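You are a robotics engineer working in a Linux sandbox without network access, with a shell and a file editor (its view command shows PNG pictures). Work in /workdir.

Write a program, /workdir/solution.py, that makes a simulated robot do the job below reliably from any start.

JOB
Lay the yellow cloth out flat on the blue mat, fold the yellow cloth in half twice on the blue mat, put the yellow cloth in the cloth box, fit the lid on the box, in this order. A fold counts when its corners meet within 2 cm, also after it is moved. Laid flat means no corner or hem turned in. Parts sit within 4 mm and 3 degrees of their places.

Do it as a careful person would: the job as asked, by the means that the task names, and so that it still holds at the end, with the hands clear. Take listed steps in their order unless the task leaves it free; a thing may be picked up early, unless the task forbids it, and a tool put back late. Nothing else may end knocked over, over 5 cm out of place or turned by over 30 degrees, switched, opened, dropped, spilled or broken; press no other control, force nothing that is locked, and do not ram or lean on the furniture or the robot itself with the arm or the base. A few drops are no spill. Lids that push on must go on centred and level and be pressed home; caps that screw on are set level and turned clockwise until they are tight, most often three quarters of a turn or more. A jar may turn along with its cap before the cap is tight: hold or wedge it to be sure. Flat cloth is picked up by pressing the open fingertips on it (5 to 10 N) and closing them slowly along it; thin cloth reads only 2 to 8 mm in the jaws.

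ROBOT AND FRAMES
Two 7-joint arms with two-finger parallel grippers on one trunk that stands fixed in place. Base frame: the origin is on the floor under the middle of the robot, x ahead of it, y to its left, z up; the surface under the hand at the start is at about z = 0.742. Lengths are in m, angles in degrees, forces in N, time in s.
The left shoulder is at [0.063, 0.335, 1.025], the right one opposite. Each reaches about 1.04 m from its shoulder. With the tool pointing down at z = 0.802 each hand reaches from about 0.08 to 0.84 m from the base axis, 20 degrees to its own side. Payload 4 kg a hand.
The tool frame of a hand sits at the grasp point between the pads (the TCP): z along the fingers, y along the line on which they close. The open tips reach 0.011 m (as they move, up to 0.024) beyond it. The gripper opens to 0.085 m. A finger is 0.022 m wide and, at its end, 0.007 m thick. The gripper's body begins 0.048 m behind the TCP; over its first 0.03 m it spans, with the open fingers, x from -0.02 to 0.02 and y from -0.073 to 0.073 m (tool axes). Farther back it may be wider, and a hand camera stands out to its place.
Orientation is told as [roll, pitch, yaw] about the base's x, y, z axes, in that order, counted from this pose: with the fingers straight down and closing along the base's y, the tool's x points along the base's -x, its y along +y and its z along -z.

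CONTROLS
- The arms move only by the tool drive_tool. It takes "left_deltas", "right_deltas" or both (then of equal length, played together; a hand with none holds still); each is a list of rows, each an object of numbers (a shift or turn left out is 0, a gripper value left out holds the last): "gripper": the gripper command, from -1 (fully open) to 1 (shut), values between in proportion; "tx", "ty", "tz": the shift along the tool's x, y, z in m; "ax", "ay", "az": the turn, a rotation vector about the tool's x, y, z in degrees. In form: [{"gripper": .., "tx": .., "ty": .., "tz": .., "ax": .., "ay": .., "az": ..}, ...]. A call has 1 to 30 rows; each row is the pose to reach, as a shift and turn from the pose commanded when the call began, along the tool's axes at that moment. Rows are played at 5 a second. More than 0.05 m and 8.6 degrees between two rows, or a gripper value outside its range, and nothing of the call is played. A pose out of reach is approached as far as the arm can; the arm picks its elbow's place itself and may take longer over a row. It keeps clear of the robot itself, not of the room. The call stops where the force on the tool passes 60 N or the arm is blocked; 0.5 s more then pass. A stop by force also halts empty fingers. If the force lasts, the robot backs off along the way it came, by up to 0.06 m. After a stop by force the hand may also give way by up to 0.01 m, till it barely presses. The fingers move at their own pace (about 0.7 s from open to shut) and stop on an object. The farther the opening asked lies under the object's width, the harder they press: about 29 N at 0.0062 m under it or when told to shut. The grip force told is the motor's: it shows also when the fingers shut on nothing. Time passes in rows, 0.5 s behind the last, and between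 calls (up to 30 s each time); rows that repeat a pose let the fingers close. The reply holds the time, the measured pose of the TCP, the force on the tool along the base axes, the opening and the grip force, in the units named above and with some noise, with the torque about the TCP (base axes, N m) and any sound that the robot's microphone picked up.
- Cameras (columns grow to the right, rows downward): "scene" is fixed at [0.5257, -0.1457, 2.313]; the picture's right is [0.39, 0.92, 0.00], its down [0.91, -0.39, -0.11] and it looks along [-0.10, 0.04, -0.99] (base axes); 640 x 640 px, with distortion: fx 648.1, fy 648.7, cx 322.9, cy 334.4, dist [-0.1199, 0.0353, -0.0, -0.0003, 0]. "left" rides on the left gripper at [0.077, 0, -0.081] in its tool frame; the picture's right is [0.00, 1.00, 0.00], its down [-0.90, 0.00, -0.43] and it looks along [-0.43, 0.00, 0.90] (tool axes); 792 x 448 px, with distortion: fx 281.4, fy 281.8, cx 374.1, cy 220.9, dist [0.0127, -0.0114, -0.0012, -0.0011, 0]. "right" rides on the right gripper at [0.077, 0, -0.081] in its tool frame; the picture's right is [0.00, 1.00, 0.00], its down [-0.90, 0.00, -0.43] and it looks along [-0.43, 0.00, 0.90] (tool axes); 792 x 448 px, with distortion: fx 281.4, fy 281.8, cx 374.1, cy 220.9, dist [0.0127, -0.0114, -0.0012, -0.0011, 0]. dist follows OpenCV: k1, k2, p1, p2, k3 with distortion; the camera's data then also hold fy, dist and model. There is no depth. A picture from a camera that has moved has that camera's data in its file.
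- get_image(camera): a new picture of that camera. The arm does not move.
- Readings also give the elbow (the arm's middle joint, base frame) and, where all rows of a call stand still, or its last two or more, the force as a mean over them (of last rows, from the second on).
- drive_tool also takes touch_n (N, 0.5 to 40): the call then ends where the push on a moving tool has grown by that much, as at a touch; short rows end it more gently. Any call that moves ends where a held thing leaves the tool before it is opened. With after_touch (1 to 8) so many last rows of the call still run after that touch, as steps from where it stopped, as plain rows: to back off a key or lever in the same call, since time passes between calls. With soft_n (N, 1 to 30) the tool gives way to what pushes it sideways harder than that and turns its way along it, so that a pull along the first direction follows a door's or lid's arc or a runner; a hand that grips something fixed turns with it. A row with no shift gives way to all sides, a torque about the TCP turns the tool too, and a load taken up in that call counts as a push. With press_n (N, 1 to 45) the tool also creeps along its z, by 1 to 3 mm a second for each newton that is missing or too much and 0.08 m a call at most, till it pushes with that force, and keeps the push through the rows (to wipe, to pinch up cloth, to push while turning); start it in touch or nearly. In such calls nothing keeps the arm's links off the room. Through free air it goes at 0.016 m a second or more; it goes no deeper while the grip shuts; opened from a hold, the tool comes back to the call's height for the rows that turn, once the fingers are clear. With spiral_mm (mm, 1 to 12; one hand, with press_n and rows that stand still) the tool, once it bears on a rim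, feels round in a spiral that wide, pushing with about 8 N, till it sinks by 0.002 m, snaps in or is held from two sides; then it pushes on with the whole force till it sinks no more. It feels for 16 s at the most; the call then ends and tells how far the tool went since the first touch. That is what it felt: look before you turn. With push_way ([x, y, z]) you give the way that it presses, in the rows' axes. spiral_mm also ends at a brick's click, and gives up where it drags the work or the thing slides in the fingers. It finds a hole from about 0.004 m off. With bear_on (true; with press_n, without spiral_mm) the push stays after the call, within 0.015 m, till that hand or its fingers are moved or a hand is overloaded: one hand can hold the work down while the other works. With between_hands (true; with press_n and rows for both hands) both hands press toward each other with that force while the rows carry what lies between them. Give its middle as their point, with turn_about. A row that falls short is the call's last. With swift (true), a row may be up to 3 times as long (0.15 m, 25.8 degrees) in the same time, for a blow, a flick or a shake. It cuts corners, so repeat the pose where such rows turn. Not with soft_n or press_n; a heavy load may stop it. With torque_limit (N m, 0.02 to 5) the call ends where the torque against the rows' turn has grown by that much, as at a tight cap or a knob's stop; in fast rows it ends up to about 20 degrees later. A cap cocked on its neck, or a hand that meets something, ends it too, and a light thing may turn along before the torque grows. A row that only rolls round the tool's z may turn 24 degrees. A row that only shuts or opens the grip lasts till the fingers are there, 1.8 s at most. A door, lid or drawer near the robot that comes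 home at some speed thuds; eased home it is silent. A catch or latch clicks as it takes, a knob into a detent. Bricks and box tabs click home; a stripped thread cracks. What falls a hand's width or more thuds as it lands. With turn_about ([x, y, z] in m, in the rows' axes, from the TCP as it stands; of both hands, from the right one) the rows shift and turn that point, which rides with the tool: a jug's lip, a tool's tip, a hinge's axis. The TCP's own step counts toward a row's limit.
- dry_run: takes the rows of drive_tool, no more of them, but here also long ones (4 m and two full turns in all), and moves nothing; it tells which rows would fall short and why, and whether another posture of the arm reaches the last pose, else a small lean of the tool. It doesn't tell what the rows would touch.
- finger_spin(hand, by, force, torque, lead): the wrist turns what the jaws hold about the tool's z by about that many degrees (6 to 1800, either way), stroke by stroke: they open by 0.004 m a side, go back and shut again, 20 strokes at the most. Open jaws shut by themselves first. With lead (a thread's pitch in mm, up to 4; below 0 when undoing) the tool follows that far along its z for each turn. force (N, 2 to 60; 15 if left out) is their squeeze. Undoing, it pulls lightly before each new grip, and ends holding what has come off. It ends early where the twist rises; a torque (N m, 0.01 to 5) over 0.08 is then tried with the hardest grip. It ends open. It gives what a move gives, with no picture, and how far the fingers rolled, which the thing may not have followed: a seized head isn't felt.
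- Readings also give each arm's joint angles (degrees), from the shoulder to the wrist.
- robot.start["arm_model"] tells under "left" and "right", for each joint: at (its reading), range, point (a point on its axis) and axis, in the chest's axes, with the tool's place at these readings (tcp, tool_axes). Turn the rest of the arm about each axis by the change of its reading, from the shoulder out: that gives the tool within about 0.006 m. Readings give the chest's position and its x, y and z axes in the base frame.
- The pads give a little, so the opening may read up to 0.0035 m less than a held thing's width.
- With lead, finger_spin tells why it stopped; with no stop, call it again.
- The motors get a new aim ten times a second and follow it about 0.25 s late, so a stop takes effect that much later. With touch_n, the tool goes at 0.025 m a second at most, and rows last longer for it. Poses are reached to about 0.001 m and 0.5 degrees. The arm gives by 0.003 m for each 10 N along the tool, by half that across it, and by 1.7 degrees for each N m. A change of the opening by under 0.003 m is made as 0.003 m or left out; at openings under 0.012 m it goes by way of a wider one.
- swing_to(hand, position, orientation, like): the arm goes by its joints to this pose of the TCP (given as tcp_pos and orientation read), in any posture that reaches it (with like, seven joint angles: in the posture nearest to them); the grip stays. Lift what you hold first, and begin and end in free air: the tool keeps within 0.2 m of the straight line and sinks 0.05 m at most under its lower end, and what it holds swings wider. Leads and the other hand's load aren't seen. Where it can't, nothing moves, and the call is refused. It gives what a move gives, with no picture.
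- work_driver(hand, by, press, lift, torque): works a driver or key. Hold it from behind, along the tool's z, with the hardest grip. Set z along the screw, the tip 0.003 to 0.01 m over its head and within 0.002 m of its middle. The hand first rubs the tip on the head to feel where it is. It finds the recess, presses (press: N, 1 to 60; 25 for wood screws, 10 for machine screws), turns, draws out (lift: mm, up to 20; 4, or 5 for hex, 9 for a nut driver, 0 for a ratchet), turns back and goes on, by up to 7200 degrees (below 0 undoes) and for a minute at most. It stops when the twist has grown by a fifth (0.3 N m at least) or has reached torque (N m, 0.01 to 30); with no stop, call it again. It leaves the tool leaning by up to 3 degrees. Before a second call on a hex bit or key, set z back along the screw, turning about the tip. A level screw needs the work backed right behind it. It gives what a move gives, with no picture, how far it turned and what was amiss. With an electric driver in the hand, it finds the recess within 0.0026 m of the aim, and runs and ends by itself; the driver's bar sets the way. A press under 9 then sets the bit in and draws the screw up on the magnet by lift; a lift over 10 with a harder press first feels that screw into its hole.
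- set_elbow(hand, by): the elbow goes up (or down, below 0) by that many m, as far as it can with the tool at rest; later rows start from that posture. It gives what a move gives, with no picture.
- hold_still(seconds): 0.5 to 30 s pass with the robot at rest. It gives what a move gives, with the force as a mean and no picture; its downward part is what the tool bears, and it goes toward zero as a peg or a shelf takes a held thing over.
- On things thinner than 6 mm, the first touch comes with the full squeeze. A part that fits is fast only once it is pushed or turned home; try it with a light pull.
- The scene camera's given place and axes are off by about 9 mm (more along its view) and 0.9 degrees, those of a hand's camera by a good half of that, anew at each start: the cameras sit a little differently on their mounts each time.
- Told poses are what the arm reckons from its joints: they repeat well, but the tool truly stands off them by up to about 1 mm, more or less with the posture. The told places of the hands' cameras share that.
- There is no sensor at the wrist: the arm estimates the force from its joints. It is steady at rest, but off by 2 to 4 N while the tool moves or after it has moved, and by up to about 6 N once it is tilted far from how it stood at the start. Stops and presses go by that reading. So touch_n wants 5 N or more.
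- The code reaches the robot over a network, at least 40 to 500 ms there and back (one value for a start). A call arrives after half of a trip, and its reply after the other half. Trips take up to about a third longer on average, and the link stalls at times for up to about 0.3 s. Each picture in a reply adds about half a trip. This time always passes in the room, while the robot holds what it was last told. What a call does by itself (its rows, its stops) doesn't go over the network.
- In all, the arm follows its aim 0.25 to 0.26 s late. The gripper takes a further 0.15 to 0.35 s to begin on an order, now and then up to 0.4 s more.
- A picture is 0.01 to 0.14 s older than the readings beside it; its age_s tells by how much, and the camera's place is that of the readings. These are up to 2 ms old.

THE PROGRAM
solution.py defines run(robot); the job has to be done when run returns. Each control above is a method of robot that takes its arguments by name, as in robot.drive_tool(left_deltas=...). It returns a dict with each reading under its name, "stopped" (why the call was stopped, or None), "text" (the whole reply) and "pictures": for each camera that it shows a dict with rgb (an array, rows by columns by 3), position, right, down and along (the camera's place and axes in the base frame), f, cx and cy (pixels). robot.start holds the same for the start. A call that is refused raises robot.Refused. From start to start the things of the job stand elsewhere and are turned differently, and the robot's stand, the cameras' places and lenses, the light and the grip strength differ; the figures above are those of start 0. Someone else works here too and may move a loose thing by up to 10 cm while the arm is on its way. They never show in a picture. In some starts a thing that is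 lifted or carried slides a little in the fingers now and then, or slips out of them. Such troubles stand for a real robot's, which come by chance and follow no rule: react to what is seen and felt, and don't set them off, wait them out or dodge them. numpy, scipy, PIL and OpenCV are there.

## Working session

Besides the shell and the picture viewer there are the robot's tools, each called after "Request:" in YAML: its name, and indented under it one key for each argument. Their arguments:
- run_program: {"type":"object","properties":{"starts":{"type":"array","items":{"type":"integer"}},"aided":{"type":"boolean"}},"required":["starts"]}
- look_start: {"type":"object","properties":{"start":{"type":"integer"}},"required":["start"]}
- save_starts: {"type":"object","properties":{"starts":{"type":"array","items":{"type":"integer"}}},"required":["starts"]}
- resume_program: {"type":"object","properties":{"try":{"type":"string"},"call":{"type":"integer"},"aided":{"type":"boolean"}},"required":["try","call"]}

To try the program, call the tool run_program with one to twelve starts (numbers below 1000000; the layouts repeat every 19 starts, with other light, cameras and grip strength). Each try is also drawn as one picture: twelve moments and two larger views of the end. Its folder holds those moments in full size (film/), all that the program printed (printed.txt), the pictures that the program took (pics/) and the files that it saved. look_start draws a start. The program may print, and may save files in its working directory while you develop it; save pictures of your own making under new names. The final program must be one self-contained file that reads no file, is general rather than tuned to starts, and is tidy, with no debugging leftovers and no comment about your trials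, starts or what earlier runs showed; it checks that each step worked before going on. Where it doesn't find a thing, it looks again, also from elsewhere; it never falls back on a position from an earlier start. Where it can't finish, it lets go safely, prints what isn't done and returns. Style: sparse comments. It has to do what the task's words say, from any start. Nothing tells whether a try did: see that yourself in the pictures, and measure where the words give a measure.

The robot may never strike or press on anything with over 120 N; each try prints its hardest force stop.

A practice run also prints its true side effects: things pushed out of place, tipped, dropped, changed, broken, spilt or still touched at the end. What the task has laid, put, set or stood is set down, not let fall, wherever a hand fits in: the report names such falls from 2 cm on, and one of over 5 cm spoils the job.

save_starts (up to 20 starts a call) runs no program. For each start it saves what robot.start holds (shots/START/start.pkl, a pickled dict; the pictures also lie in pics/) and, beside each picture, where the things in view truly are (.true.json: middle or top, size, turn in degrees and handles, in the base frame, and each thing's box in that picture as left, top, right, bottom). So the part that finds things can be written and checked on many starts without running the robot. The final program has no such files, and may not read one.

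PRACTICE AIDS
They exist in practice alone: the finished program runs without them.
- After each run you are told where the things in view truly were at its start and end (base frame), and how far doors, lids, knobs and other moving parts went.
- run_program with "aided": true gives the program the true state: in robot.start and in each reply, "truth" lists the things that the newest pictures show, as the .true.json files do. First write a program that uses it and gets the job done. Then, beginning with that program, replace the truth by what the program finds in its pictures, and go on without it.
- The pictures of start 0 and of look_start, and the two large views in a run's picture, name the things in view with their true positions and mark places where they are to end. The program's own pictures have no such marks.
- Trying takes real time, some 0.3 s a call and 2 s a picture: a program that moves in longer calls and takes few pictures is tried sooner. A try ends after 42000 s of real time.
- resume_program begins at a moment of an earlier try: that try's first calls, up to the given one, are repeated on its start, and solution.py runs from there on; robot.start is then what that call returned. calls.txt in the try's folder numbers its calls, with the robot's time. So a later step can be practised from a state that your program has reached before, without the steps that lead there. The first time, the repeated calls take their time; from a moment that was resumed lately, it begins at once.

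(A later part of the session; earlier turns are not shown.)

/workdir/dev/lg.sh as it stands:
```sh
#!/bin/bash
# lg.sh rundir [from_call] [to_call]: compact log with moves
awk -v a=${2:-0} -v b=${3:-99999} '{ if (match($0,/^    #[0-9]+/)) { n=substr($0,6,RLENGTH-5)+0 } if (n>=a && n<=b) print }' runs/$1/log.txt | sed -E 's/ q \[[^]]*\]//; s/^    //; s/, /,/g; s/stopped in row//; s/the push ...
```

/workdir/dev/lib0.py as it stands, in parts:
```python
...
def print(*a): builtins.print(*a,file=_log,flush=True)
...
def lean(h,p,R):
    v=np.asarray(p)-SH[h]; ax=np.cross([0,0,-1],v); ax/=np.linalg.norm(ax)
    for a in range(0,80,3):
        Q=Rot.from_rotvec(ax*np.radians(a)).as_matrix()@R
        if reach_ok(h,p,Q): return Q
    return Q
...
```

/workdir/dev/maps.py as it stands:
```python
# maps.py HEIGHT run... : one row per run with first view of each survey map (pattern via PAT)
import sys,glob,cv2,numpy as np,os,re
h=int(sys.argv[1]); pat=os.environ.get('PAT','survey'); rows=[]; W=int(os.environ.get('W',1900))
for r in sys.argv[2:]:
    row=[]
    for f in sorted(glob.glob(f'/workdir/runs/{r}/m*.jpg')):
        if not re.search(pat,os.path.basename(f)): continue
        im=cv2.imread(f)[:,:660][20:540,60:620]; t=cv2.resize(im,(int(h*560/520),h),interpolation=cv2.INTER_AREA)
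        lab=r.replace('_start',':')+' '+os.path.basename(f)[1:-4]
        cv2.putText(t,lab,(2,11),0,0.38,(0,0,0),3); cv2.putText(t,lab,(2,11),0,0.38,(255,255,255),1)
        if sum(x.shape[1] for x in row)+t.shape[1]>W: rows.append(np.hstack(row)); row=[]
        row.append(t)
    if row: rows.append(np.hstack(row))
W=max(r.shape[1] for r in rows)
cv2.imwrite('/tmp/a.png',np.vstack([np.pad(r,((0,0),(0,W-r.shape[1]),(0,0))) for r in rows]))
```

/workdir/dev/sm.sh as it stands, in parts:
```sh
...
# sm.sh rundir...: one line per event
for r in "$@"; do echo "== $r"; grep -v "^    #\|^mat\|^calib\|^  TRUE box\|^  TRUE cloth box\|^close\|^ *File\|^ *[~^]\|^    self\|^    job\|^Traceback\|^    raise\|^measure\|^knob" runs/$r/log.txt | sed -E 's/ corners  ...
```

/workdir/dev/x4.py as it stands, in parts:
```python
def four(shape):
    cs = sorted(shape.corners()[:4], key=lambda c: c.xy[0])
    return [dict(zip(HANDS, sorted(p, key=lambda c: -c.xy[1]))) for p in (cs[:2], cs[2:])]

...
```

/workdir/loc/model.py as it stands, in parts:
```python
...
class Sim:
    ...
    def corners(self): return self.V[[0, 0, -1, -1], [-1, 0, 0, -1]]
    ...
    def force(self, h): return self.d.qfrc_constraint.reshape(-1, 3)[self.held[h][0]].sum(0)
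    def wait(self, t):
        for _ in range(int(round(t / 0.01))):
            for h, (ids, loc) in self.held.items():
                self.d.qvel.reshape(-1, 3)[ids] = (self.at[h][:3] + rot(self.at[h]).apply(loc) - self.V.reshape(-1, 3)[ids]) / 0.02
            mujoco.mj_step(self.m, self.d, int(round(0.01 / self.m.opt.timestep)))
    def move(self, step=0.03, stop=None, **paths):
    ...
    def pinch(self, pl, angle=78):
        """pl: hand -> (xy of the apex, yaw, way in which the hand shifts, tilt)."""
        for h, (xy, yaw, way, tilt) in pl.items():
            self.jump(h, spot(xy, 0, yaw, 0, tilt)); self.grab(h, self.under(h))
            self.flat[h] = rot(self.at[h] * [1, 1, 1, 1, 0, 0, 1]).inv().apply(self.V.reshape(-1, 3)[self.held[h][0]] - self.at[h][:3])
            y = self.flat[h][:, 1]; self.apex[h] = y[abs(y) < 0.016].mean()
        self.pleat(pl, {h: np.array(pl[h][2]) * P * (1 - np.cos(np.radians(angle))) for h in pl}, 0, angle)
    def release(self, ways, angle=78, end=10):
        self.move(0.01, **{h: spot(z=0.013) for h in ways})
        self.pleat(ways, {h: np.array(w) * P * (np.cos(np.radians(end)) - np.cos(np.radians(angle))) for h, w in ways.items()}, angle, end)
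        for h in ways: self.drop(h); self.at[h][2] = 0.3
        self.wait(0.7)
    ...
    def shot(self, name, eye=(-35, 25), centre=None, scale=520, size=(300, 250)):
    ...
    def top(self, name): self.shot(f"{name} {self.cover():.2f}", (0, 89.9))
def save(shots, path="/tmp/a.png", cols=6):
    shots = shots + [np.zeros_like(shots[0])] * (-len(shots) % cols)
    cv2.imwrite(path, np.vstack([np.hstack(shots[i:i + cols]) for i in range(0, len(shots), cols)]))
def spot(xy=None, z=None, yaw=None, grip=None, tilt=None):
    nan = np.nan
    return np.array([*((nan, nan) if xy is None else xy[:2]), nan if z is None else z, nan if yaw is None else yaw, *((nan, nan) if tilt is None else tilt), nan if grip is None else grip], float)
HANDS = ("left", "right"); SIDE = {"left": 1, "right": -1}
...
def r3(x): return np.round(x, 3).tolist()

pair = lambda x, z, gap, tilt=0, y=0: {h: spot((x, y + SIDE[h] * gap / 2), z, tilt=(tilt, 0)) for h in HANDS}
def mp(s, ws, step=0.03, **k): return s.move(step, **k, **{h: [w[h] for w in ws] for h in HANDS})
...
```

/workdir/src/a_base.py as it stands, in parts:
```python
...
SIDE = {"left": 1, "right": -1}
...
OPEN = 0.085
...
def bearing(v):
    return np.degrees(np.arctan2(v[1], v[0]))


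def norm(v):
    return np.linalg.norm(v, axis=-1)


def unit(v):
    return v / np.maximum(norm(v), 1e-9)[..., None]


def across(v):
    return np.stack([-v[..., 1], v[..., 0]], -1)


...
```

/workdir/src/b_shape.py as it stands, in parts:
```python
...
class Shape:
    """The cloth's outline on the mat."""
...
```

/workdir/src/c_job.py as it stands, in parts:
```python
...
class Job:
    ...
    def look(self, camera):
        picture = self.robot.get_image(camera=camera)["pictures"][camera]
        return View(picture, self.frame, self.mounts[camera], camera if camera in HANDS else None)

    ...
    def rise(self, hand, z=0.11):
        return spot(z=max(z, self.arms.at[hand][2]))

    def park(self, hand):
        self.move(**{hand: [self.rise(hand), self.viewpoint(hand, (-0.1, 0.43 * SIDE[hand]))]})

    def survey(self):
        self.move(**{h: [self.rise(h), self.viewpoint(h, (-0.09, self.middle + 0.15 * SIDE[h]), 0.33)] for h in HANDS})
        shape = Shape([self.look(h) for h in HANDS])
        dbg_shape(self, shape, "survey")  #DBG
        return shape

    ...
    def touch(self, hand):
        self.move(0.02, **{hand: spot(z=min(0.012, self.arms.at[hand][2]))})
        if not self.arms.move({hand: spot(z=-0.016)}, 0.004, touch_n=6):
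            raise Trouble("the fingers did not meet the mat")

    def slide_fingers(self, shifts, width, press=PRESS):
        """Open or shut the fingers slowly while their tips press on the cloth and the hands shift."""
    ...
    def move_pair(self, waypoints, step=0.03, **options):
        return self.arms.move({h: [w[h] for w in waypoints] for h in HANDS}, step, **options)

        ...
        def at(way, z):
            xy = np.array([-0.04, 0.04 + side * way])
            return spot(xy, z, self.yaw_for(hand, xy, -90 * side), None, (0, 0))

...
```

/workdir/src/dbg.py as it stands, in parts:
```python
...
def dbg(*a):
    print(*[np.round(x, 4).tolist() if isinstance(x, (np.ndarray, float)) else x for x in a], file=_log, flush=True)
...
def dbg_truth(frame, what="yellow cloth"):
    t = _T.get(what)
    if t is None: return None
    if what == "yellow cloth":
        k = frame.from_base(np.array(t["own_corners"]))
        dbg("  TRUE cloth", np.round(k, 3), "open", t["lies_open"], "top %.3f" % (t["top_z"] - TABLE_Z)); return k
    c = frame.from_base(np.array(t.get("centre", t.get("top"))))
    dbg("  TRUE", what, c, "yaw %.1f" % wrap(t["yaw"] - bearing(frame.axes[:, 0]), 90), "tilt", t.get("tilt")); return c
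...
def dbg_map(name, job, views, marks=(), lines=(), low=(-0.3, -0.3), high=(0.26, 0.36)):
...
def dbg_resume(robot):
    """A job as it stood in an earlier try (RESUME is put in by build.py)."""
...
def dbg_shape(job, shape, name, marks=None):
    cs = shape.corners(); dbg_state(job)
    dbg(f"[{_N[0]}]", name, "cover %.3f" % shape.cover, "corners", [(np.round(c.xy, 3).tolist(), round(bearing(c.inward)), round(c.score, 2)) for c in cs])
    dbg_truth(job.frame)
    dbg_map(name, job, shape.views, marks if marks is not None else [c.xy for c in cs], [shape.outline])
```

```bash
cd /workdir && W=170 dev/lg.sh 015_start1 | sed -E 's/ err [0-9.]+//; s/ t=[0-9.]+//; s/  [0-9]+ \(.* hand\): the force.*/ TOUCH/; s/ corners .*//' | grep -v ",0.[03][0-9]*\] yaw.*w 0.0853" | grep -v ",0.0[126][0-9]*\] yaw.*w 0.0 " ; PAT='survey|hang|half|back|low|lift' python3 dev/maps.py 250 015_start1
```

```text
[137] survey cover 0.913
  TRUE cloth [[-0.178,0.2,0.001],[-0.179,-0.147,0.003],[0.13,-0.132,0.001],[0.134,0.217,0.007]] open 0.9 top 0.028
#140 l [0.1214,0.2013,0.0] yaw 0 F [-0.4,-0.6,3.1] w 0.0 25.4 TOUCH
#142 r [-0.1592,-0.1281,0.0005] yaw -0 F [0.5,-1.1,-0.4] w 0.0 22.2 TOUCH
#143 l [0.1284,0.2088,0.0] yaw -0 F [-0.9,-1.9,4.0] w 0.0 24.9 
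#143 r [-0.1667,-0.1343,0.0002] yaw -0 F [2.4,-1.0,1.2] w 0.0 22.3 
#144 r [-0.1673,-0.1354,0.0597] yaw -0 F [0.8,-0.7,-1.9] w 0.0 22.4 
[147] survey cover 0.950
  TRUE cloth [[-0.181,0.199,0.001],[-0.184,-0.151,0.004],[0.14,-0.131,0.001],[0.142,0.222,0.008]] open 0.93 top 0.023
#150 l [-0.1619,0.1809,0.0001] yaw 0 F [-0.6,0.9,2.6] w 0.0 23.5 TOUCH
#152 r [0.122,-0.1069,0.0005] yaw -0 F [-1.0,-0.8,-0.9] w 0.0 23.2 TOUCH
#153 l [-0.1781,0.1982,-0.0001] yaw -0 F [-0.0,-1.2,4.4] w 0.0 23.4 
#153 r [0.1383,-0.1236,0.0005] yaw 0 F [0.5,0.2,1.2] w 0.0 23.1 
#154 r [0.1381,-0.1235,0.0597] yaw 0 F [-1.0,-2.4,-2.2] w 0.0 23.1 
[157] survey cover 1.001
  TRUE cloth [[-0.195,0.212,0.006],[-0.194,-0.139,0.004],[0.155,-0.147,0.001],[0.152,0.208,0.008]] open 0.99 top 0.013
===== B
#158 l [0.1275,0.1923,0.0118] yaw 90 F [0.3,-0.0,1.1] w 0.0395 0.1 
#158 r [0.1262,-0.1228,0.0129] yaw -90 F [-1.1,-2.0,-1.7] w 0.0405 0.1 
#159 l [0.1276,0.1923,0.012] yaw 90 F [0.2,-0.1,1.1] w 0.0395 0.0 
#160 l [0.1284,0.1917,-0.0013] yaw 90 F [-0.6,0.8,3.0] w 0.0395 0.0 TOUCH
#161 r [0.1262,-0.1228,0.0128] yaw -90 F [-1.1,-2.0,-1.6] w 0.0405 0.0 
#162 r [0.1265,-0.1223,-0.0007] yaw -90 F [-1.9,-0.5,-0.8] w 0.0405 0.1 TOUCH
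#163 l [0.1155,0.1924,0.0002] yaw 90 F [0.0,1.2,4.1] w 0.002 30.5 
#163 r [0.1145,-0.1224,0.0005] yaw -90 F [1.3,-0.0,2.8] w 0.002 31.1 
#164 l [0.1147,0.1926,0.0688] yaw 90 F [-0.9,1.0,0.7] w 0.002 31.0 
#164 r [0.1138,-0.1227,0.0684] yaw -90 F [0.3,-0.6,-3.0] w 0.002 30.3 
[166] lift cover 0.312
  TRUE cloth [[-0.176,0.21,0.005],[-0.18,-0.141,0.003],[0.122,-0.147,0.058],[0.123,0.21,0.058]] open 0.85 top 0.084
#167 l [-0.2001,0.1987,0.3603] yaw 90 F [-0.5,-0.1,0.9] w 0.002 30.4 
#167 r [-0.2005,-0.1144,0.3611] yaw -90 F [0.6,-1.1,-2.2] w 0.002 30.6 
[170] hang cover 0.392
  TRUE cloth [[-0.211,0.213,0.05],[-0.213,-0.136,0.05],[-0.191,-0.139,0.351],[-0.19,0.217,0.349]] open 0.09 top 0.375
#171 l [0.1297,0.1981,0.0214] yaw 90 F [-1.3,0.3,1.3] w 0.002 31.4 
#171 r [0.1292,-0.115,0.0208] yaw -90 F [-0.8,-0.5,-2.0] w 0.002 30.8 
[173] low cover 0.208
  TRUE cloth [[-0.179,0.218,0.001],[-0.182,-0.137,0.004],[0.138,-0.139,0.011],[0.139,0.216,0.01]] open 0.91 top 0.037
#174 l [0.1303,0.1983,0.0131] yaw 90 F [-2.0,1.8,1.3] w 0.002 30.9 
#175 l [0.1299,0.1983,0.0005] yaw 90 F [-0.1,1.2,2.6] w 0.002 30.3 TOUCH
#176 r [0.1299,-0.1147,0.0132] yaw -90 F [-1.1,-1.1,-1.1] w 0.002 30.8 
#177 r [0.1298,-0.115,0.0006] yaw -90 F [-1.7,-1.7,-0.3] w 0.002 30.7 TOUCH
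#178 l [0.1553,0.1979,-0.0042] yaw 90 F [-0.6,1.5,3.6] w 0.056 1.0  11 (right hand): the arm was blocked (forearm on something outside); the commanded 
#178 r [0.1507,-0.1146,-0.0038] yaw -90 F [5.3,-4.2,10.0] w 0.0548 0.1  11 (right hand): the arm was blocked (forearm on something outside); the comman
Traceback (most recent call last):
  File "solution.py",line 1025,in run
job.slide_fingers({h: np.array([0.0275,0]) for h in HANDS},0.055,0.0018)
~~~~~~~~~~~~~~~~~^^^^^^^^^^^^^^^^^^^^^^^^^^^^^^^^^^^^^^^^^^^^^^^^^^^^^^^^^^
  File "solution.py",line 806,in slide_fingers
self.move(**paths)
~~~~~~~~~^^^^^^^^^
  File "solution.py",line 610,in move
self.arms.move(paths,step)
~~~~~~~~~~~~~~^^^^^^^^^^^^^
  File "solution.py",line 254,in move
raise Trouble(stopped)
<run_path>.Trouble:  11 (right hand): the arm was blocked (forearm on something outside); the commanded pose is now the measured one
```

View /tmp/a.png

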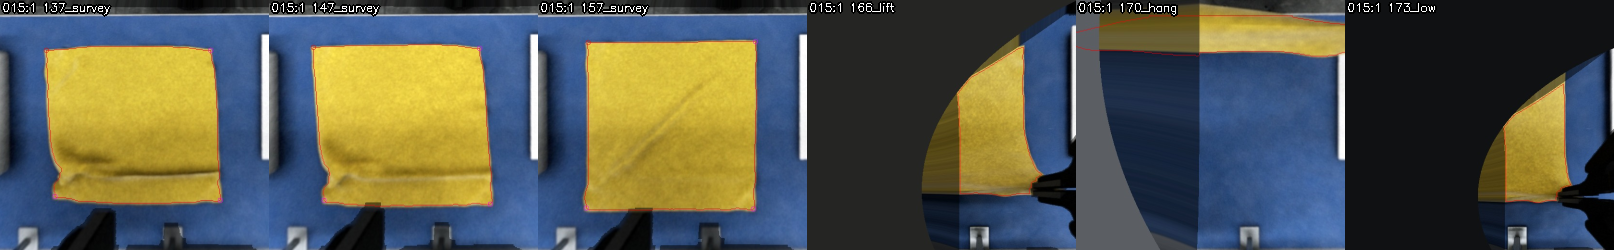

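```bash
cd /workdir/loc && cat > t2.py <<'E'
from model import *
from multiprocessing import Pool
def go(kw):
    s = Sim(**kw)
    s.pinch({h: ((-0.175 + P, SIDE[h] * (0.175 - 0.016)), 90 * SIDE[h], (1, 0), (0, 0)) for h in HANDS})
    gap = 0.318; Pp = lambda x, z: pair(x, z, gap)
    mp(s, [Pp(-0.12, 0.1), Pp(-0.1, 0.34), Pp(-0.2, 0.34)]); s.wait(1)
    x0 = -0.2
    mp(s, [Pp(x0 + 0.035, 0.297), Pp(x0 + 0.215, 0.128)], 0.025); s.shot("half", (-90, 5))
    xb = s.corners()[2:, 0].mean(); f = xb + 0.175
    mp(s, [Pp(f + a, z) for a, z in ((0, 0.125), (-0.06, 0.097), (-0.10, 0.055), (-0.124, 0.02))], 0.025); s.shot("back", (-90, 5))
    s.release({h: (-1, 0) for h in HANDS}); s.top("fold1")
    k = s.corners(); out = [kw, "slip %.3f" % (xb - x0), r3(np.linalg.norm(k[[0, 1]] - k[[3, 2]], axis=1))]
    V = s.V; xm = (V[0, 0, 0] + V[6, 0, 0]) / 2; y0 = V[3, 0, 1]
    s.pinch({"right": ((xm, y0 + P), 0, (0, 1), (0, 0))})
    Q = lambda y, z: spot((xm, y), z)
    s.move(right=[Q(y0 + 0.06, 0.1), Q(y0 + 0.08, 0.34), Q(y0, 0.34)]); s.wait(1); s.shot("hang2", (-50, 10))
    s.move(0.025, right=[Q(y0 + 0.035, 0.297), Q(y0 + 0.215, 0.128)])
    f = s.V[:, -1, 1].mean() + 0.175
    s.move(0.025, right=[Q(f + a, z) for a, z in ((0, 0.125), (-0.06, 0.097), (-0.10, 0.055), (-0.124, 0.022))]); s.shot("back2", (-20, 15))
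    s.release({"right": (0, -1)}); s.top("fold2"); k = s.corners()
    print(*out, r3(k - k.mean(0)), flush=True); return s.shots
if __name__ == "__main__":
    save(sum(Pool(2).map(go, [dict(young=2e4), dict(young=1e5, mu=0.3), dict(young=2e4, mu=0.8, cc=0.8), dict(young=3e3, mu=0.25)]), []))
E
timeout 550 python3 t2.py
```

```text
{'young': 20000.0} slip 0.042 [0.07, 0.151] [[0.065, -0.049, -0.005], [0.082, 0.137, -0.005], [-0.035, -0.007, -0.003], [-0.111, -0.081, 0.013]]
{'young': 100000.0, 'mu': 0.3} slip 0.093 [0.058, 0.058] [[-0.027, 0.027, 0.005], [-0.027, -0.018, 0.002], [0.027, -0.034, -0.002], [0.027, 0.025, -0.005]]
{'young': 20000.0, 'mu': 0.8, 'cc': 0.8} slip 0.035 [0.004, 0.049] [[0.083, -0.058, -0.002], [0.109, 0.007, 0.004], [0.01, 0.083, -0.002], [-0.202, -0.031, -0.0]]
{'young': 3000.0, 'mu': 0.25} slip 0.072 [0.084, 0.2] [[0.061, -0.055, -0.006], [-0.123, -0.061, 0.019], [-0.02, 0.144, -0.006], [0.082, -0.027, -0.006]]
```

View /tmp/a.png

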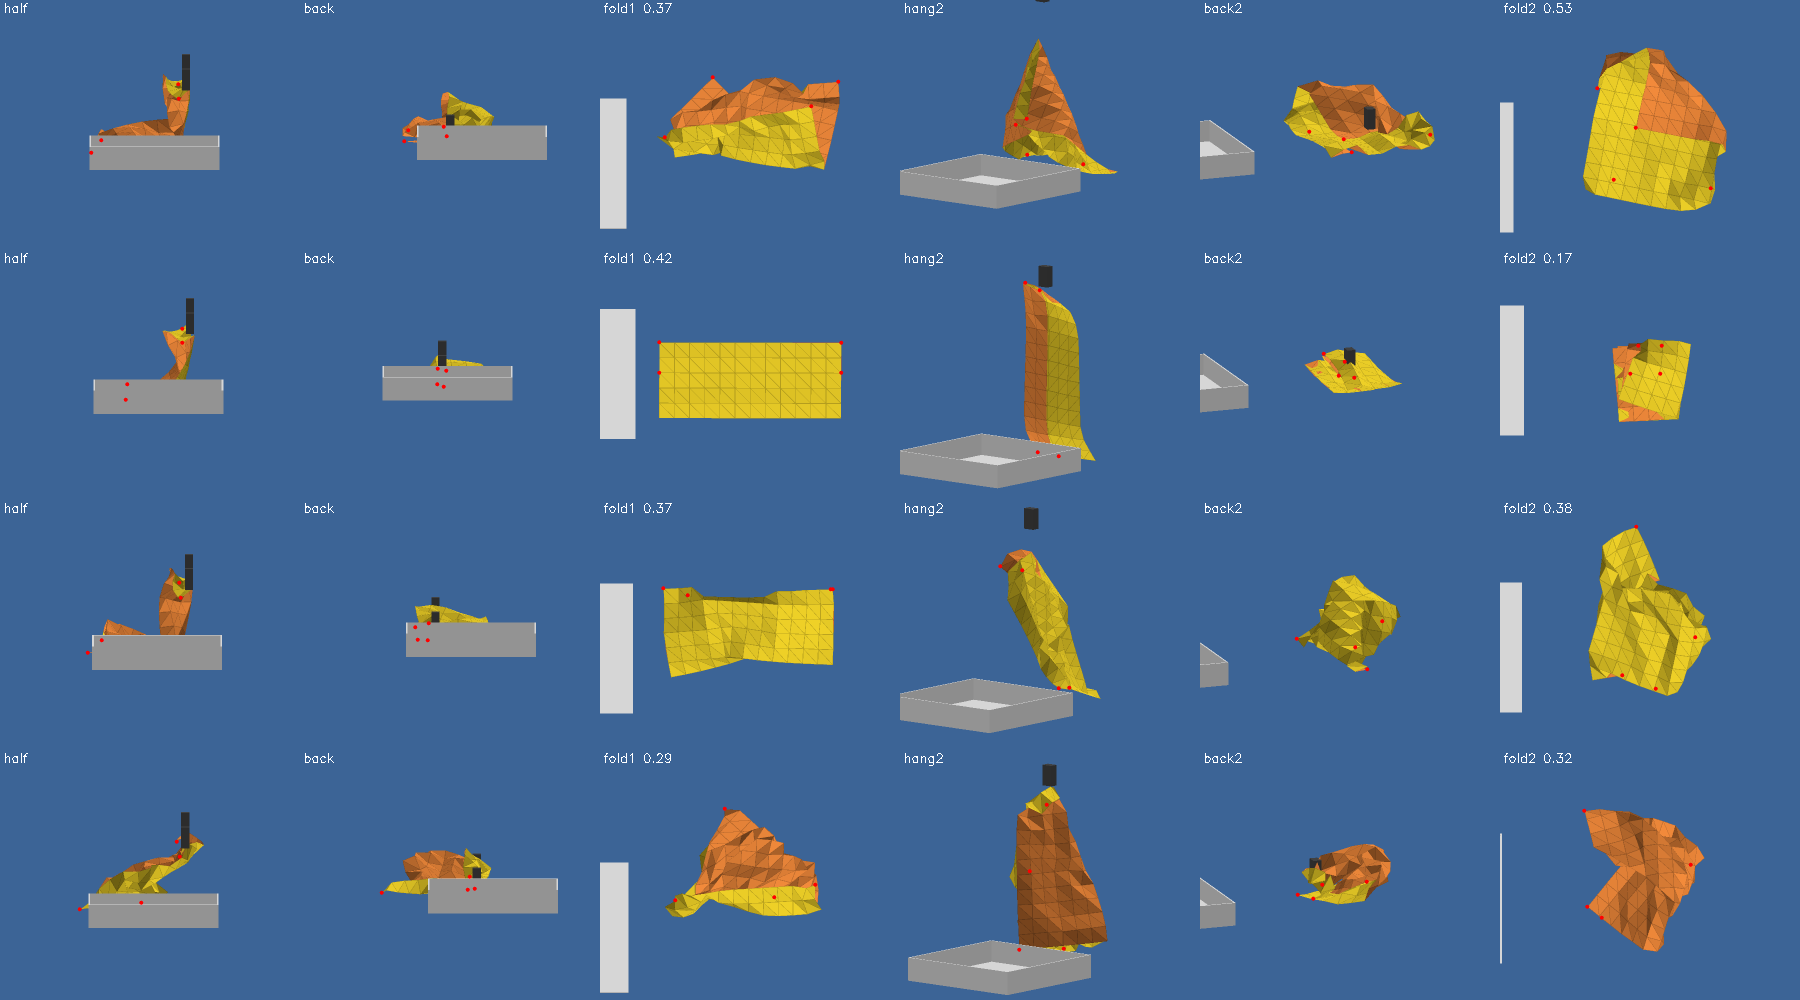

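```bash
cd /workdir && cat > dev/l2.sh <<'E'
#!/bin/bash
# l2.sh RUN [from] [to]: short log without plain free moves
W=${W:-170} dev/lg.sh $1 $2 $3 | sed -E 's/ err [0-9.]+//; s/ t=[0-9.]+//; s/  [0-9]+ \(.* hand\): the force.*/ TOUCH/; s/ corners .*//' | grep -v "w 0.0853\|^  File\|^ *[~^]\|^self\.\|^job\.\|^raise\|^Traceback" | grep -v ",0.0[1-9][0-9]*\] yaw.*w 0.0 \|,0.0[1-9][0-9]*\] yaw.*w 0.0[3-9]"
E
chmod +x dev/l2.sh; sed -n '1,5p' dev/x4.py > dev/x5.py; cat >> dev/x5.py <<'E'
def run(robot):
    job = dbg_resume(robot); arms = job.arms
    see = lambda name, hands=HANDS: dbg_shape(job, Shape([job.look(h) for h in hands]), name)
    try:
        near, far = four(job.survey())
        ey = unit(near["left"].xy - near["right"].xy); ex = -across(ey); rot = bearing(ex)
        xy = {h: near[h].xy + 0.027 * ex - SIDE[h] * 0.016 * ey for h in HANDS}
        job.move(0.04, **{h: [job.rise(h, 0.06), spot(xy[h], 0.06, rot + SIDE[h] * 90, 0.04, (0, 0)), spot(z=0.012)] for h in HANDS})
        for h in HANDS: job.touch(h)
        job.slide_fingers({h: ex * 0.02 for h in HANDS}, 0)
        job.move(0.015, **{h: spot(z=0.05) for h in HANDS})
        gap = job.gap() - 0.003; m = job.middle
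        P = lambda x, z: {h: spot((x, m + SIDE[h] * gap / 2), z, SIDE[h] * 90) for h in HANDS}
        x0 = -0.19
        job.move_pair([P(-0.1, 0.2), P(-0.1, 0.335), P(x0, 0.335)]); arms.wait(0.5)
        job.move_pair([P(x0 + 0.035, 0.297), P(x0 + 0.215, 0.128)], 0.025)
        see("half")
        k = dbg_truth(job.frame); f = k[np.argsort(k[:, 2])[:2], 0].mean() + 0.175
        job.move_pair([P(f, 0.125)], 0.02); see("up")
        job.move_pair([P(f + a, z) for a, z in ((-0.06, 0.097), (-0.10, 0.055), (-0.124, 0.022))], 0.02); see("low")
        for h in HANDS: job.touch(h)
        job.slide_fingers({h: np.array([-0.0275, 0]) for h in HANDS}, 0.055, 0.0018)
        job.move(0.02, **{h: spot(z=0.06) for h in HANDS})
        shape = job.survey()
        near, far = four(shape)
        ex = unit(far["right"].xy - near["right"].xy); ey = across(ex)
        xy = (far["right"].xy + near["right"].xy) / 2 + 0.027 * ey
        job.park("left")
        job.move(0.04, right=[spot(xy, 0.06, bearing(ex), 0.04, (0, 0)), spot(z=0.014)])
        job.touch("right")
        job.slide_fingers({"right": ey * 0.02}, 0)
        job.move(0.015, right=spot(z=0.05)); see("lift2", ["right"])
        Q = lambda y, z: spot((-0.06, y), z, 0); y0 = -0.1
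        job.move(0.03, right=[Q(0, 0.2), Q(0, 0.335), Q(y0, 0.335)]); arms.wait(0.5); see("hang2", ["right"])
        job.move(0.025, right=[Q(y0 + 0.035, 0.297), Q(y0 + 0.215, 0.128)]); see("half2", ["right"])
        k = dbg_truth(job.frame); f = k[np.argsort(k[:, 2])[:2], 1].mean() + 0.175
        job.move(0.02, right=[Q(f + a, z) for a, z in ((0, 0.125), (-0.06, 0.097), (-0.10, 0.055), (-0.124, 0.025))]); see("low2", ["right"])
        job.touch("right")
        job.slide_fingers({"right": np.array([0, -0.0275])}, 0.055, 0.0018)
        job.move(0.02, right=spot(z=0.06))
        job.survey()
    except Exception:
        dbg(_tb.format_exc()); print(_tb.format_exc()[-60:])
E
python3 build.py dev/x5.py --resume=015_start1:157
```

```text
1030 lines
```

Request:
resume_program:
  try: "015_start1"
  call: 157
  aided: true

```text
start 1: the program ran to its end; ended at 454 s after 51 calls; force stops 0; side effects: none; picture: runs/016_start1/film.png
truly, at the start (base frame, m): yellow cloth middle [0.502, -0.035, 0.761], its own corners [[0.467, -0.006, 0.743], [0.407, -0.074, 0.745], [0.493, -0.112, 0.743], [0.623, 0.081, 0.743]], 27% lying open; blue mat top [0.556, -0.048, 0.742], turned -174.0 degrees; cloth box top [0.543, -0.396, 0.746], turned -84.0 degrees; box lid middle [0.572, 0.291, 0.761], turned 13.0 degrees; cloth box middle [0.543, -0.396, 0.764], turned -84.0 degrees
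truly, at the end (base frame, m): yellow cloth middle [0.516, -0.065, 0.751], its own corners [[0.452, -0.166, 0.743], [0.476, -0.086, 0.746], [0.545, -0.103, 0.748], [0.48, -0.094, 0.742]], 25% lying open; blue mat top [0.556, -0.048, 0.742], turned -174.0 degrees; cloth box top [0.543, -0.396, 0.746], turned -84.0 degrees; box lid middle [0.441, 0.373, 0.761], turned 5.0 degrees; cloth box middle [0.543, -0.396, 0.764], turned -84.0 degrees
```

```bash
cd /workdir && dev/l2.sh 016_start1 | uniq; PAT='.' python3 dev/maps.py 280 016_start1
```

```text
[160] survey cover 1.001
  TRUE cloth [[-0.195,0.212,0.006],[-0.194,-0.139,0.004],[0.155,-0.147,0.001],[0.152,0.208,0.008]] open 0.99 top 0.013
#163 l [-0.1664,0.1969,-0.0014] yaw 91 F [-0.8,1.3,2.8] w 0.0405 0.2 TOUCH
#165 r [-0.1626,-0.1212,-0.001] yaw -89 F [0.6,-1.3,1.0] w 0.0405 0.5 TOUCH
#166 l [-0.1541,0.1965,0.0001] yaw 91 F [-1.9,-0.2,6.2] w 0.002 30.6 
#166 r [-0.1513,-0.1209,0.0005] yaw -89 F [-1.7,-0.6,5.9] w 0.002 30.6 
#167 l [-0.154,0.1974,0.0502] yaw 91 F [-0.6,-0.0,0.9] w 0.002 31.2 
#167 r [-0.1505,-0.1212,0.0502] yaw -89 F [0.0,-1.0,-2.3] w 0.002 30.8 
#168 l [-0.1902,0.2005,0.3341] yaw 90 F [-0.2,-0.2,-0.1] w 0.002 30.7 
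#168 r [-0.1909,-0.1157,0.3347] yaw -90 F [2.1,-1.0,-2.3] w 0.002 30.7 
#170 l [0.025,0.2,0.128] yaw 90 F [-1.0,0.4,1.5] w 0.002 30.5 
#170 r [0.0245,-0.1147,0.1273] yaw -90 F [0.8,-0.4,-1.1] w 0.002 31.3 
[172] half cover 0.318
  TRUE cloth [[0.018,0.219,0.117],[0.016,-0.133,0.115],[-0.176,-0.139,0.003],[-0.182,0.215,0.001]] open 0.63 top 0.142
#173 l [-0.0034,0.2002,0.1256] yaw 90 F [-0.8,1.3,1.1] w 0.002 31.2 
#173 r [-0.0049,-0.116,0.1247] yaw -90 F [1.3,-0.7,-2.1] w 0.002 30.5 
[175] up cover 0.276
  TRUE cloth [[-0.01,0.218,0.114],[-0.013,-0.133,0.112],[-0.176,-0.139,0.003],[-0.182,0.215,0.001]] open 0.56 top 0.140
#176 l [-0.1281,0.2009,0.022] yaw 90 F [-1.1,0.0,2.0] w 0.002 31.1 
#176 r [-0.129,-0.1154,0.0216] yaw -90 F [0.7,-1.4,-2.4] w 0.002 31.1 
[178] low cover 0.190
  TRUE cloth [[-0.133,0.218,0.01],[-0.135,-0.133,0.009],[-0.175,-0.139,0.002],[-0.182,0.215,0.001]] open 0.51 top 0.037
#179 l [-0.1281,0.2,0.0119] yaw 90 F [-0.6,0.3,2.6] w 0.002 30.9 
#180 l [-0.1278,0.2001,0.0011] yaw 90 F [-0.7,0.6,4.0] w 0.002 31.0 TOUCH
#181 r [-0.1292,-0.1148,0.0126] yaw -90 F [-1.7,-0.5,-0.8] w 0.002 31.0 
#182 r [-0.1284,-0.1149,0.0012] yaw -90 F [0.8,-0.4,0.3] w 0.002 31.4 TOUCH
#183 l [-0.1545,0.2001,-0.0036] yaw 90 F [1.4,-0.1,3.2] w 0.0553 0.8 
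#183 r [-0.1554,-0.1149,-0.0032] yaw -90 F [3.7,-0.3,1.2] w 0.0555 1.0 
[187] survey cover 0.513
  TRUE cloth [[-0.17,0.216,0.002],[-0.174,-0.131,0.004],[-0.179,-0.139,0.001],[-0.185,0.215,0.001]] open 0.51 top 0.019
#191 r [-0.09,-0.1094,-0.0006] yaw 0 F [-1.5,-1.8,-0.6] w 0.04 0.1 TOUCH
#192 r [-0.0886,-0.096,0.0008] yaw 0 F [0.5,-2.2,2.5] w 0.002 30.7 
#193 r [-0.09,-0.0973,0.0497] yaw 0 F [-0.8,0.3,-2.7] w 0.002 30.9 
[194] lift2 cover 0.448
  TRUE cloth [[-0.173,0.207,0.004],[-0.13,-0.136,0.01],[-0.182,-0.142,0.001],[-0.182,0.213,0.001]] open 0.49 top 0.064
#195 r [-0.0596,-0.1009,0.3345] yaw 0 F [1.2,-0.6,-2.0] w 0.002 30.8 
[197] hang2 cover 0.459
  TRUE cloth [[-0.118,-0.089,0.019],[-0.067,-0.148,0.296],[-0.002,-0.112,0.116],[-0.086,-0.038,0.001]] open 0.14 top 0.348
#198 r [-0.0597,0.1151,0.1278] yaw 0 F [-0.6,-0.9,-1.1] w 0.002 31.1 
[199] half2 cover 0.331
  TRUE cloth [[-0.121,-0.106,0.001],[-0.078,0.068,0.089],[-0.02,-0.049,0.01],[-0.086,-0.038,0.0]] open 0.28 top 0.142
#200 r [-0.0602,-0.0209,0.0248] yaw 0 F [-0.4,-0.6,-1.4] w 0.002 30.7 
[201] low2 cover 0.208
  TRUE cloth [[-0.121,-0.106,0.001],[-0.092,-0.024,0.003],[-0.022,-0.05,0.007],[-0.086,-0.038,0.0]] open 0.25 top 0.040
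#202 r [-0.0604,-0.0208,0.013] yaw 0 F [1.5,-0.3,2.0] w 0.002 30.7 
#203 r [-0.0599,-0.0201,0.0026] yaw 0 F [1.8,0.3,-0.6] w 0.002 30.5 TOUCH
#204 r [-0.0594,-0.0475,-0.0026] yaw -0 F [-0.4,2.1,-0.1] w 0.0553 0.4 
[208] survey cover 0.254
  TRUE cloth [[-0.121,-0.108,0.001],[-0.089,-0.031,0.004],[-0.022,-0.055,0.006],[-0.086,-0.04,0.0]] open 0.25 top 0.042
```

View /tmp/a.png

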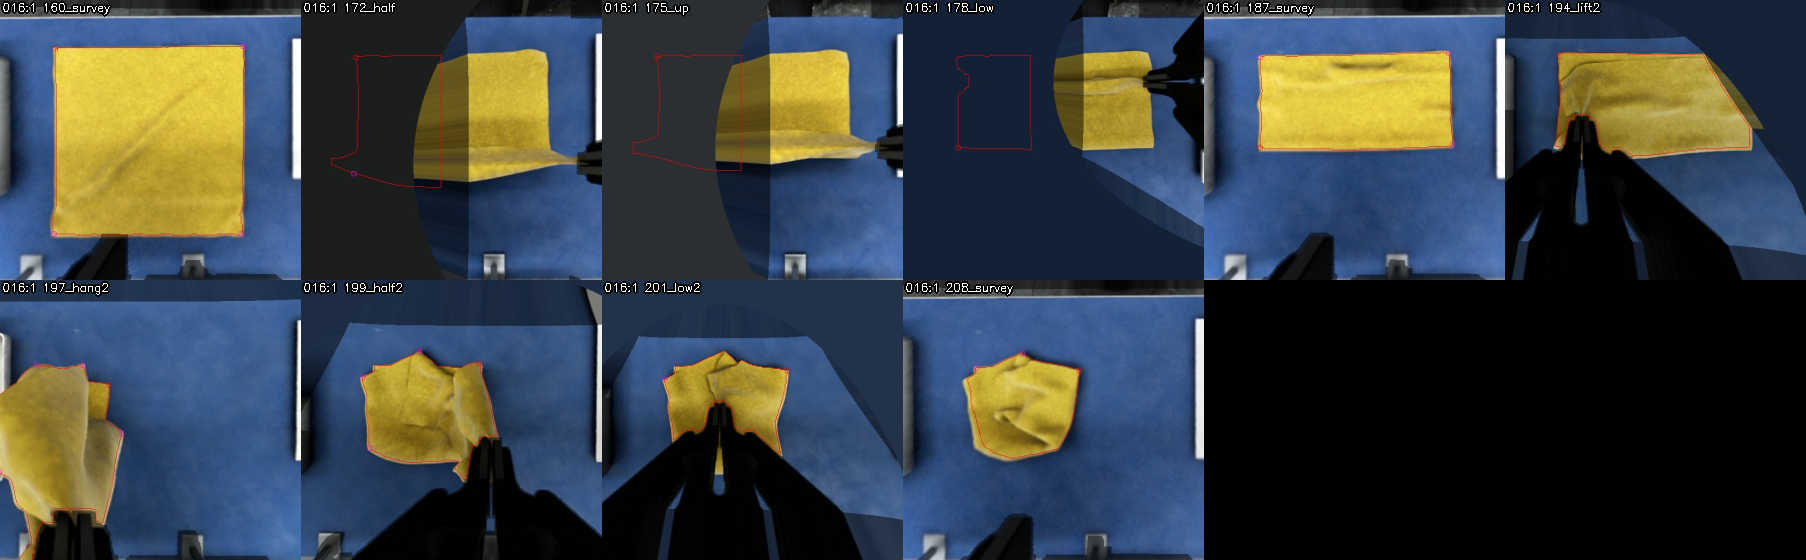

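```bash
cd /workdir && cat > dev/x6.py <<'E'

def run(robot):
    job = dbg_resume(robot); arms = job.arms
    def truth(name):
        views = [job.look(h) for h in HANDS]
        dbg(name); dbg_map(name, job, views[:1] if name != "lift" else views); return dbg_truth(job.frame)
    try:
        K = truth("start")
        # outer finger's distance inside the hem, opening, press, lean
        for variants in ({"left": (0.007, 0.04, 0.0042, 0), "right": (-0.004, 0.055, 0.0025, 1.5)},
                         {"left": (-0.004, 0.065, 0.003, 1.5), "right": (0.004, 0.05, 0.0042, 0)},
                         {"left": (-0.003, 0.045, 0.003, 1.5), "right": (0.007, 0.045, 0.0055, 0)}):
            dbg("=====", variants)
            c = {"left": K[[0, 3]], "right": K[[1, 2]]}
            xy = {h: np.array([c[h][:, 0].max() + 0.016, SIDE[h] * ((SIDE[h] * c[h][:, 1]).max() if v[0] < 0 else (SIDE[h] * c[h][:, 1]).min()) - SIDE[h] * (v[0] + v[1] / 2)]) for h, v in variants.items()}
            job.move(0.04, **{h: [job.rise(h, 0.06), spot(xy[h], 0.06, 0, v[1], (0, SIDE[h] * v[3])), spot(z=0.012)] for h, v in variants.items()})
            for h, v in variants.items():
                job.touch(h)
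                job.slide_fingers({h: np.array([0, -SIDE[h] * v[1] / 2])}, 0, v[2])
            job.move(0.015, **{h: spot(z=0.05) for h in HANDS})
            truth("lift")
            for h in HANDS: job.touch(h)
            job.slide_fingers({h: np.array([0, SIDE[h] * 0.03]) for h in HANDS}, 0.06, 0.0025)
            job.move(0.03, **{h: [spot(z=0.05), spot(xy[h] * [1, 0.5] + [0.05, 0.02], 0.22, 0, OPEN, (0, 0)) if h == "left" else spot(xy[h] + [0.05, 0], 0.22, 0, OPEN)] for h in HANDS})
            K = truth("after")
    except Exception:
        dbg(_tb.format_exc()); print(_tb.format_exc()[-60:])
E
python3 build.py dev/x6.py --resume=016_start1:187
```

```text
1009 lines
```

Request:
resume_program:
  try: "016_start1"
  call: 187
  aided: true

```text
start 1: the program ran to its end; ended at 515 s after 56 calls; force stops 0; side effects: none; picture: runs/017_start1/film.png
truly, at the start (base frame, m): yellow cloth middle [0.502, -0.035, 0.761], its own corners [[0.467, -0.006, 0.743], [0.407, -0.074, 0.745], [0.493, -0.112, 0.743], [0.623, 0.081, 0.743]], 27% lying open; blue mat top [0.556, -0.048, 0.742], turned -174.0 degrees; cloth box top [0.543, -0.396, 0.746], turned -84.0 degrees; box lid middle [0.572, 0.291, 0.761], turned 13.0 degrees; cloth box middle [0.543, -0.396, 0.764], turned -84.0 degrees
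truly, at the end (base frame, m): yellow cloth middle [0.446, -0.026, 0.747], its own corners [[0.368, 0.119, 0.743], [0.384, -0.203, 0.75], [0.383, -0.182, 0.743], [0.362, 0.114, 0.748]], 44% lying open; blue mat top [0.556, -0.048, 0.742], turned -174.0 degrees; cloth box top [0.543, -0.396, 0.746], turned -84.0 degrees; box lid middle [0.441, 0.373, 0.761], turned 5.0 degrees; cloth box middle [0.543, -0.396, 0.764], turned -84.0 degrees
```

```bash
cd /workdir && dev/l2.sh 017_start1 | uniq | grep -v "TOUCH\|,0.01[0-9]*\] yaw"; PAT='.' python3 dev/maps.py 250 017_start1
```

```text
start
  TRUE cloth [[-0.17,0.216,0.002],[-0.174,-0.131,0.004],[-0.179,-0.139,0.001],[-0.185,0.215,0.001]] open 0.51 top 0.019
===== {'left': (0.007,0.04,0.0042,0),'right': (-0.004,0.055,0.0025,1.5)}
#193 l [-0.1536,0.1753,0.0004] yaw -0 F [-1.3,1.3,10.4] w 0.002 30.9 
#196 r [-0.159,-0.0944,0.0007] yaw -0 F [-0.5,-1.2,6.4] w 0.0027 30.9 
#197 l [-0.1544,0.1754,0.0528] yaw -0 F [-1.1,0.6,1.1] w 0.002 30.7 
#197 r [-0.1603,-0.0949,0.0502] yaw -0 F [1.5,-0.0,-3.4] w 0.0027 30.5 
lift
  TRUE cloth [[-0.174,0.188,0.049],[-0.17,-0.095,0.092],[-0.179,-0.095,0.05],[-0.188,0.208,0.001]] open 0.45 top 0.092
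#204 l [-0.1539,0.2039,-0.0049] yaw -0 F [-0.7,-0.7,4.0] w 0.0605 1.5 
#204 r [-0.16,-0.1228,-0.0055] yaw -0 F [2.1,2.4,2.6] w 0.0607 1.6 
after
  TRUE cloth [[-0.173,0.217,0.001],[-0.175,-0.133,0.01],[-0.18,-0.109,0.001],[-0.19,0.208,0.001]] open 0.47 top 0.026
===== {'left': (-0.004,0.065,0.003,1.5),'right': (0.004,0.05,0.0042,0)}
#211 l [-0.1556,0.164,0.0003] yaw -0 F [-0.4,0.8,11.0] w 0.0032 31.2 
#214 r [-0.1578,-0.0628,0.001] yaw 0 F [0.5,-3.7,4.6] w 0.0107 31.1 
#215 l [-0.1556,0.1644,0.0529] yaw -0 F [-1.5,0.9,0.5] w 0.0032 31.2 
#215 r [-0.1586,-0.0614,0.0494] yaw 0 F [0.5,-0.0,-2.4] w 0.0107 30.8 
lift
  TRUE cloth [[-0.172,0.166,0.059],[-0.178,-0.073,0.021],[-0.189,-0.114,0.006],[-0.179,0.166,0.068]] open 0.43 top 0.084
#222 l [-0.1565,0.1919,-0.0059] yaw -0 F [-1.7,-2.0,5.4] w 0.0612 1.1 
#222 r [-0.1585,-0.0893,-0.0047] yaw 0 F [-0.0,1.6,1.4] w 0.0607 1.0 
after
  TRUE cloth [[-0.173,0.19,0.001],[-0.187,-0.135,0.01],[-0.184,-0.118,0.001],[-0.179,0.189,0.002]] open 0.45 top 0.029
===== {'left': (-0.003,0.045,0.003,1.5),'right': (0.007,0.045,0.0055,0)}
#229 l [-0.1561,0.1563,0.0002] yaw -0 F [0.4,3.7,10.5] w 0.0032 31.0 
#232 r [-0.1669,-0.0734,0.0032] yaw -0 F [-0.0,-3.5,15.1] w 0.0065 22.6 
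#233 l [-0.1559,0.1555,0.0532] yaw -0 F [-0.5,-2.0,1.3] w 0.0032 30.8 
#233 r [-0.1691,-0.0737,0.0494] yaw -0 F [-0.4,2.8,-2.5] w 0.0032 12.9 
lift
  TRUE cloth [[-0.175,0.157,0.054],[-0.185,-0.101,0.036],[-0.185,-0.087,0.023],[-0.181,0.156,0.066]] open 0.39 top 0.081
#240 l [-0.1571,0.185,-0.0058] yaw -0 F [-0.4,-1.4,4.6] w 0.0605 0.7 
#240 r [-0.1693,-0.1021,-0.0039] yaw -0 F [-0.5,-0.3,-1.9] w 0.0605 0.1 
#241 r [-0.1189,-0.09,0.2195] yaw 0 F [-0.4,0.0,-3.4] w 0.0848 0.0 
after
  TRUE cloth [[-0.177,0.183,0.001],[-0.192,-0.139,0.008],[-0.191,-0.118,0.001],[-0.183,0.179,0.006]] open 0.44 top 0.030
```

View /tmp/a.png

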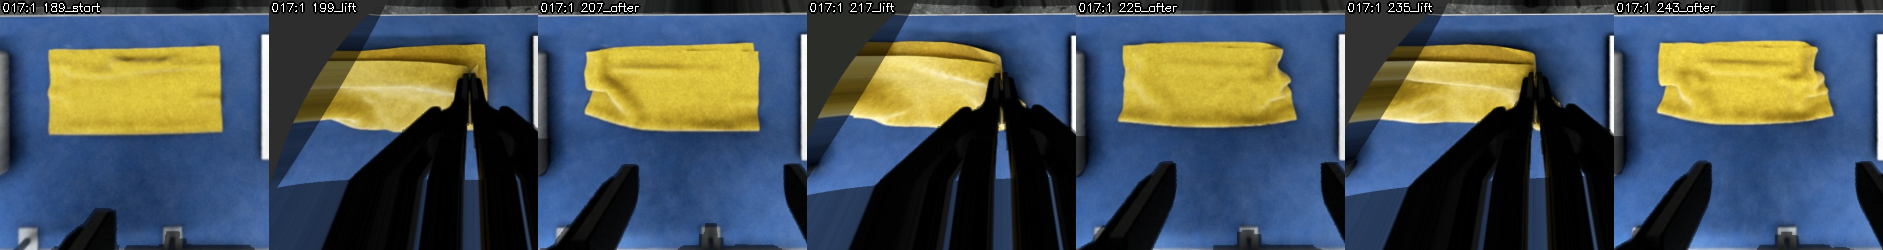

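```bash
cd /workdir && sed -n '1,5p' dev/x4.py > dev/x7.py; cat >> dev/x7.py <<'E'
def run(robot):
    job = dbg_resume(robot); arms = job.arms
    see = lambda name, hands=HANDS: dbg_shape(job, Shape([job.look(h) for h in hands]), name)
    try:
        near, far = four(Shape([job.look(h) for h in HANDS]))
        ex = unit(far["right"].xy - near["right"].xy); ey = across(ex); rot = bearing(ex)
        W = 0.06
        xy = {"left": near["right"].xy + 0.02 * ex + (W / 2 - 0.005) * ey, "right": far["right"].xy - 0.016 * ex + (W / 2 - 0.005) * ey}
        yaw = {"left": rot, "right": rot - 180}; lean = {"left": (-3, -1.5), "right": (4, -1.5)}
        job.move(0.04, right=[spot((0.0, -0.2), 0.15, -180, W, (0, 0)), spot(xy["right"], 0.06, yaw["right"], W, lean["right"]), spot(z=0.012)])
        job.move(0.04, left=[spot(xy["left"] + [-0.03, 0.1], 0.1, 0, W), spot(xy["left"], 0.06, yaw["left"], W, lean["left"]), spot(z=0.012)])
        for h in HANDS: job.touch(h)
        job.slide_fingers({h: ey * W / 2 for h in HANDS}, 0, 0.003)
        job.move(0.015, **{h: spot(z=0.05) for h in HANDS}); see("lift2")
        gap = job.gap() - 0.002
        P = lambda y, z, x=-0.1: {h: spot((x - SIDE[h] * gap / 2, y), z, yaw[h] - rot) for h in HANDS}
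        y0, L = -0.12, 0.35 - W + 0.005; R = L - 0.175
        job.move_pair([P(0, 0.19), P(0, L + 0.03), P(y0, L + 0.03)]); arms.wait(0.5); see("hang2")
        job.move_pair([P(y0 + 0.035, L - 0.009), P(y0 + 0.215, R - 0.003)], 0.025); see("half2")
        k = dbg_truth(job.frame); b = k[np.argsort(k[:, 2])[:2]].mean(0); f = b[1] + 0.175
        job.move_pair([P(f + a * R, z * R) for a, z in ((0, 0.95), (-0.46, 0.74), (-0.78, 0.42), (-1, 0.17))], 0.02); see("low2")
        for h in HANDS: job.touch(h)
        job.slide_fingers({h: np.array([0, -0.0325]) for h in HANDS}, 0.065, 0.0018)
        job.move(0.02, **{h: spot(z=0.06) for h in HANDS}); see("open2")
        job.move(0.02, **{h: [spot((arms.at[h][0], b[1] + 0.038), grip=0), spot(z=0.035)] for h in HANDS})
        job.move(0.008, **{h: [spot((arms.at[h][0], b[1] + 0.031), 0.015), spot((arms.at[h][0], b[1] + 0.028), 0.002)] for h in HANDS})
        job.move(0.02, **{h: spot(z=0.08) for h in HANDS})
        job.park("left")
        job.survey()
    except Exception:
        dbg(_tb.format_exc()); print(_tb.format_exc()[-60:])
E
python3 build.py dev/x7.py --resume=016_start1:187
```

```text
1018 lines
```

Request:
resume_program:
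  try: "016_start1"
  call: 187
  aided: true

```text
start 1: the program ran to its end; ended at 444 s after 13 calls; force stops 0; side effects: viewport cloth is still touched; picture: runs/018_start1/film.png
truly, at the start (base frame, m): yellow cloth middle [0.502, -0.035, 0.761], its own corners [[0.467, -0.006, 0.743], [0.407, -0.074, 0.745], [0.493, -0.112, 0.743], [0.623, 0.081, 0.743]], 27% lying open; blue mat top [0.556, -0.048, 0.742], turned -174.0 degrees; cloth box top [0.543, -0.396, 0.746], turned -84.0 degrees; box lid middle [0.572, 0.291, 0.761], turned 13.0 degrees; cloth box middle [0.543, -0.396, 0.764], turned -84.0 degrees
truly, at the end (base frame, m): yellow cloth middle [0.46, 0.001, 0.833], its own corners [[0.372, 0.108, 0.743], [0.379, -0.066, 0.951], [0.376, -0.066, 0.946], [0.362, 0.101, 0.743]], 26% lying open; blue mat top [0.556, -0.048, 0.742], turned -174.0 degrees; cloth box top [0.543, -0.396, 0.746], turned -84.0 degrees; box lid middle [0.441, 0.373, 0.761], turned 5.0 degrees; cloth box middle [0.543, -0.396, 0.764], turned -84.0 degrees
ouble(stopped)
<run_path>.Trouble: the left hand fell short
```

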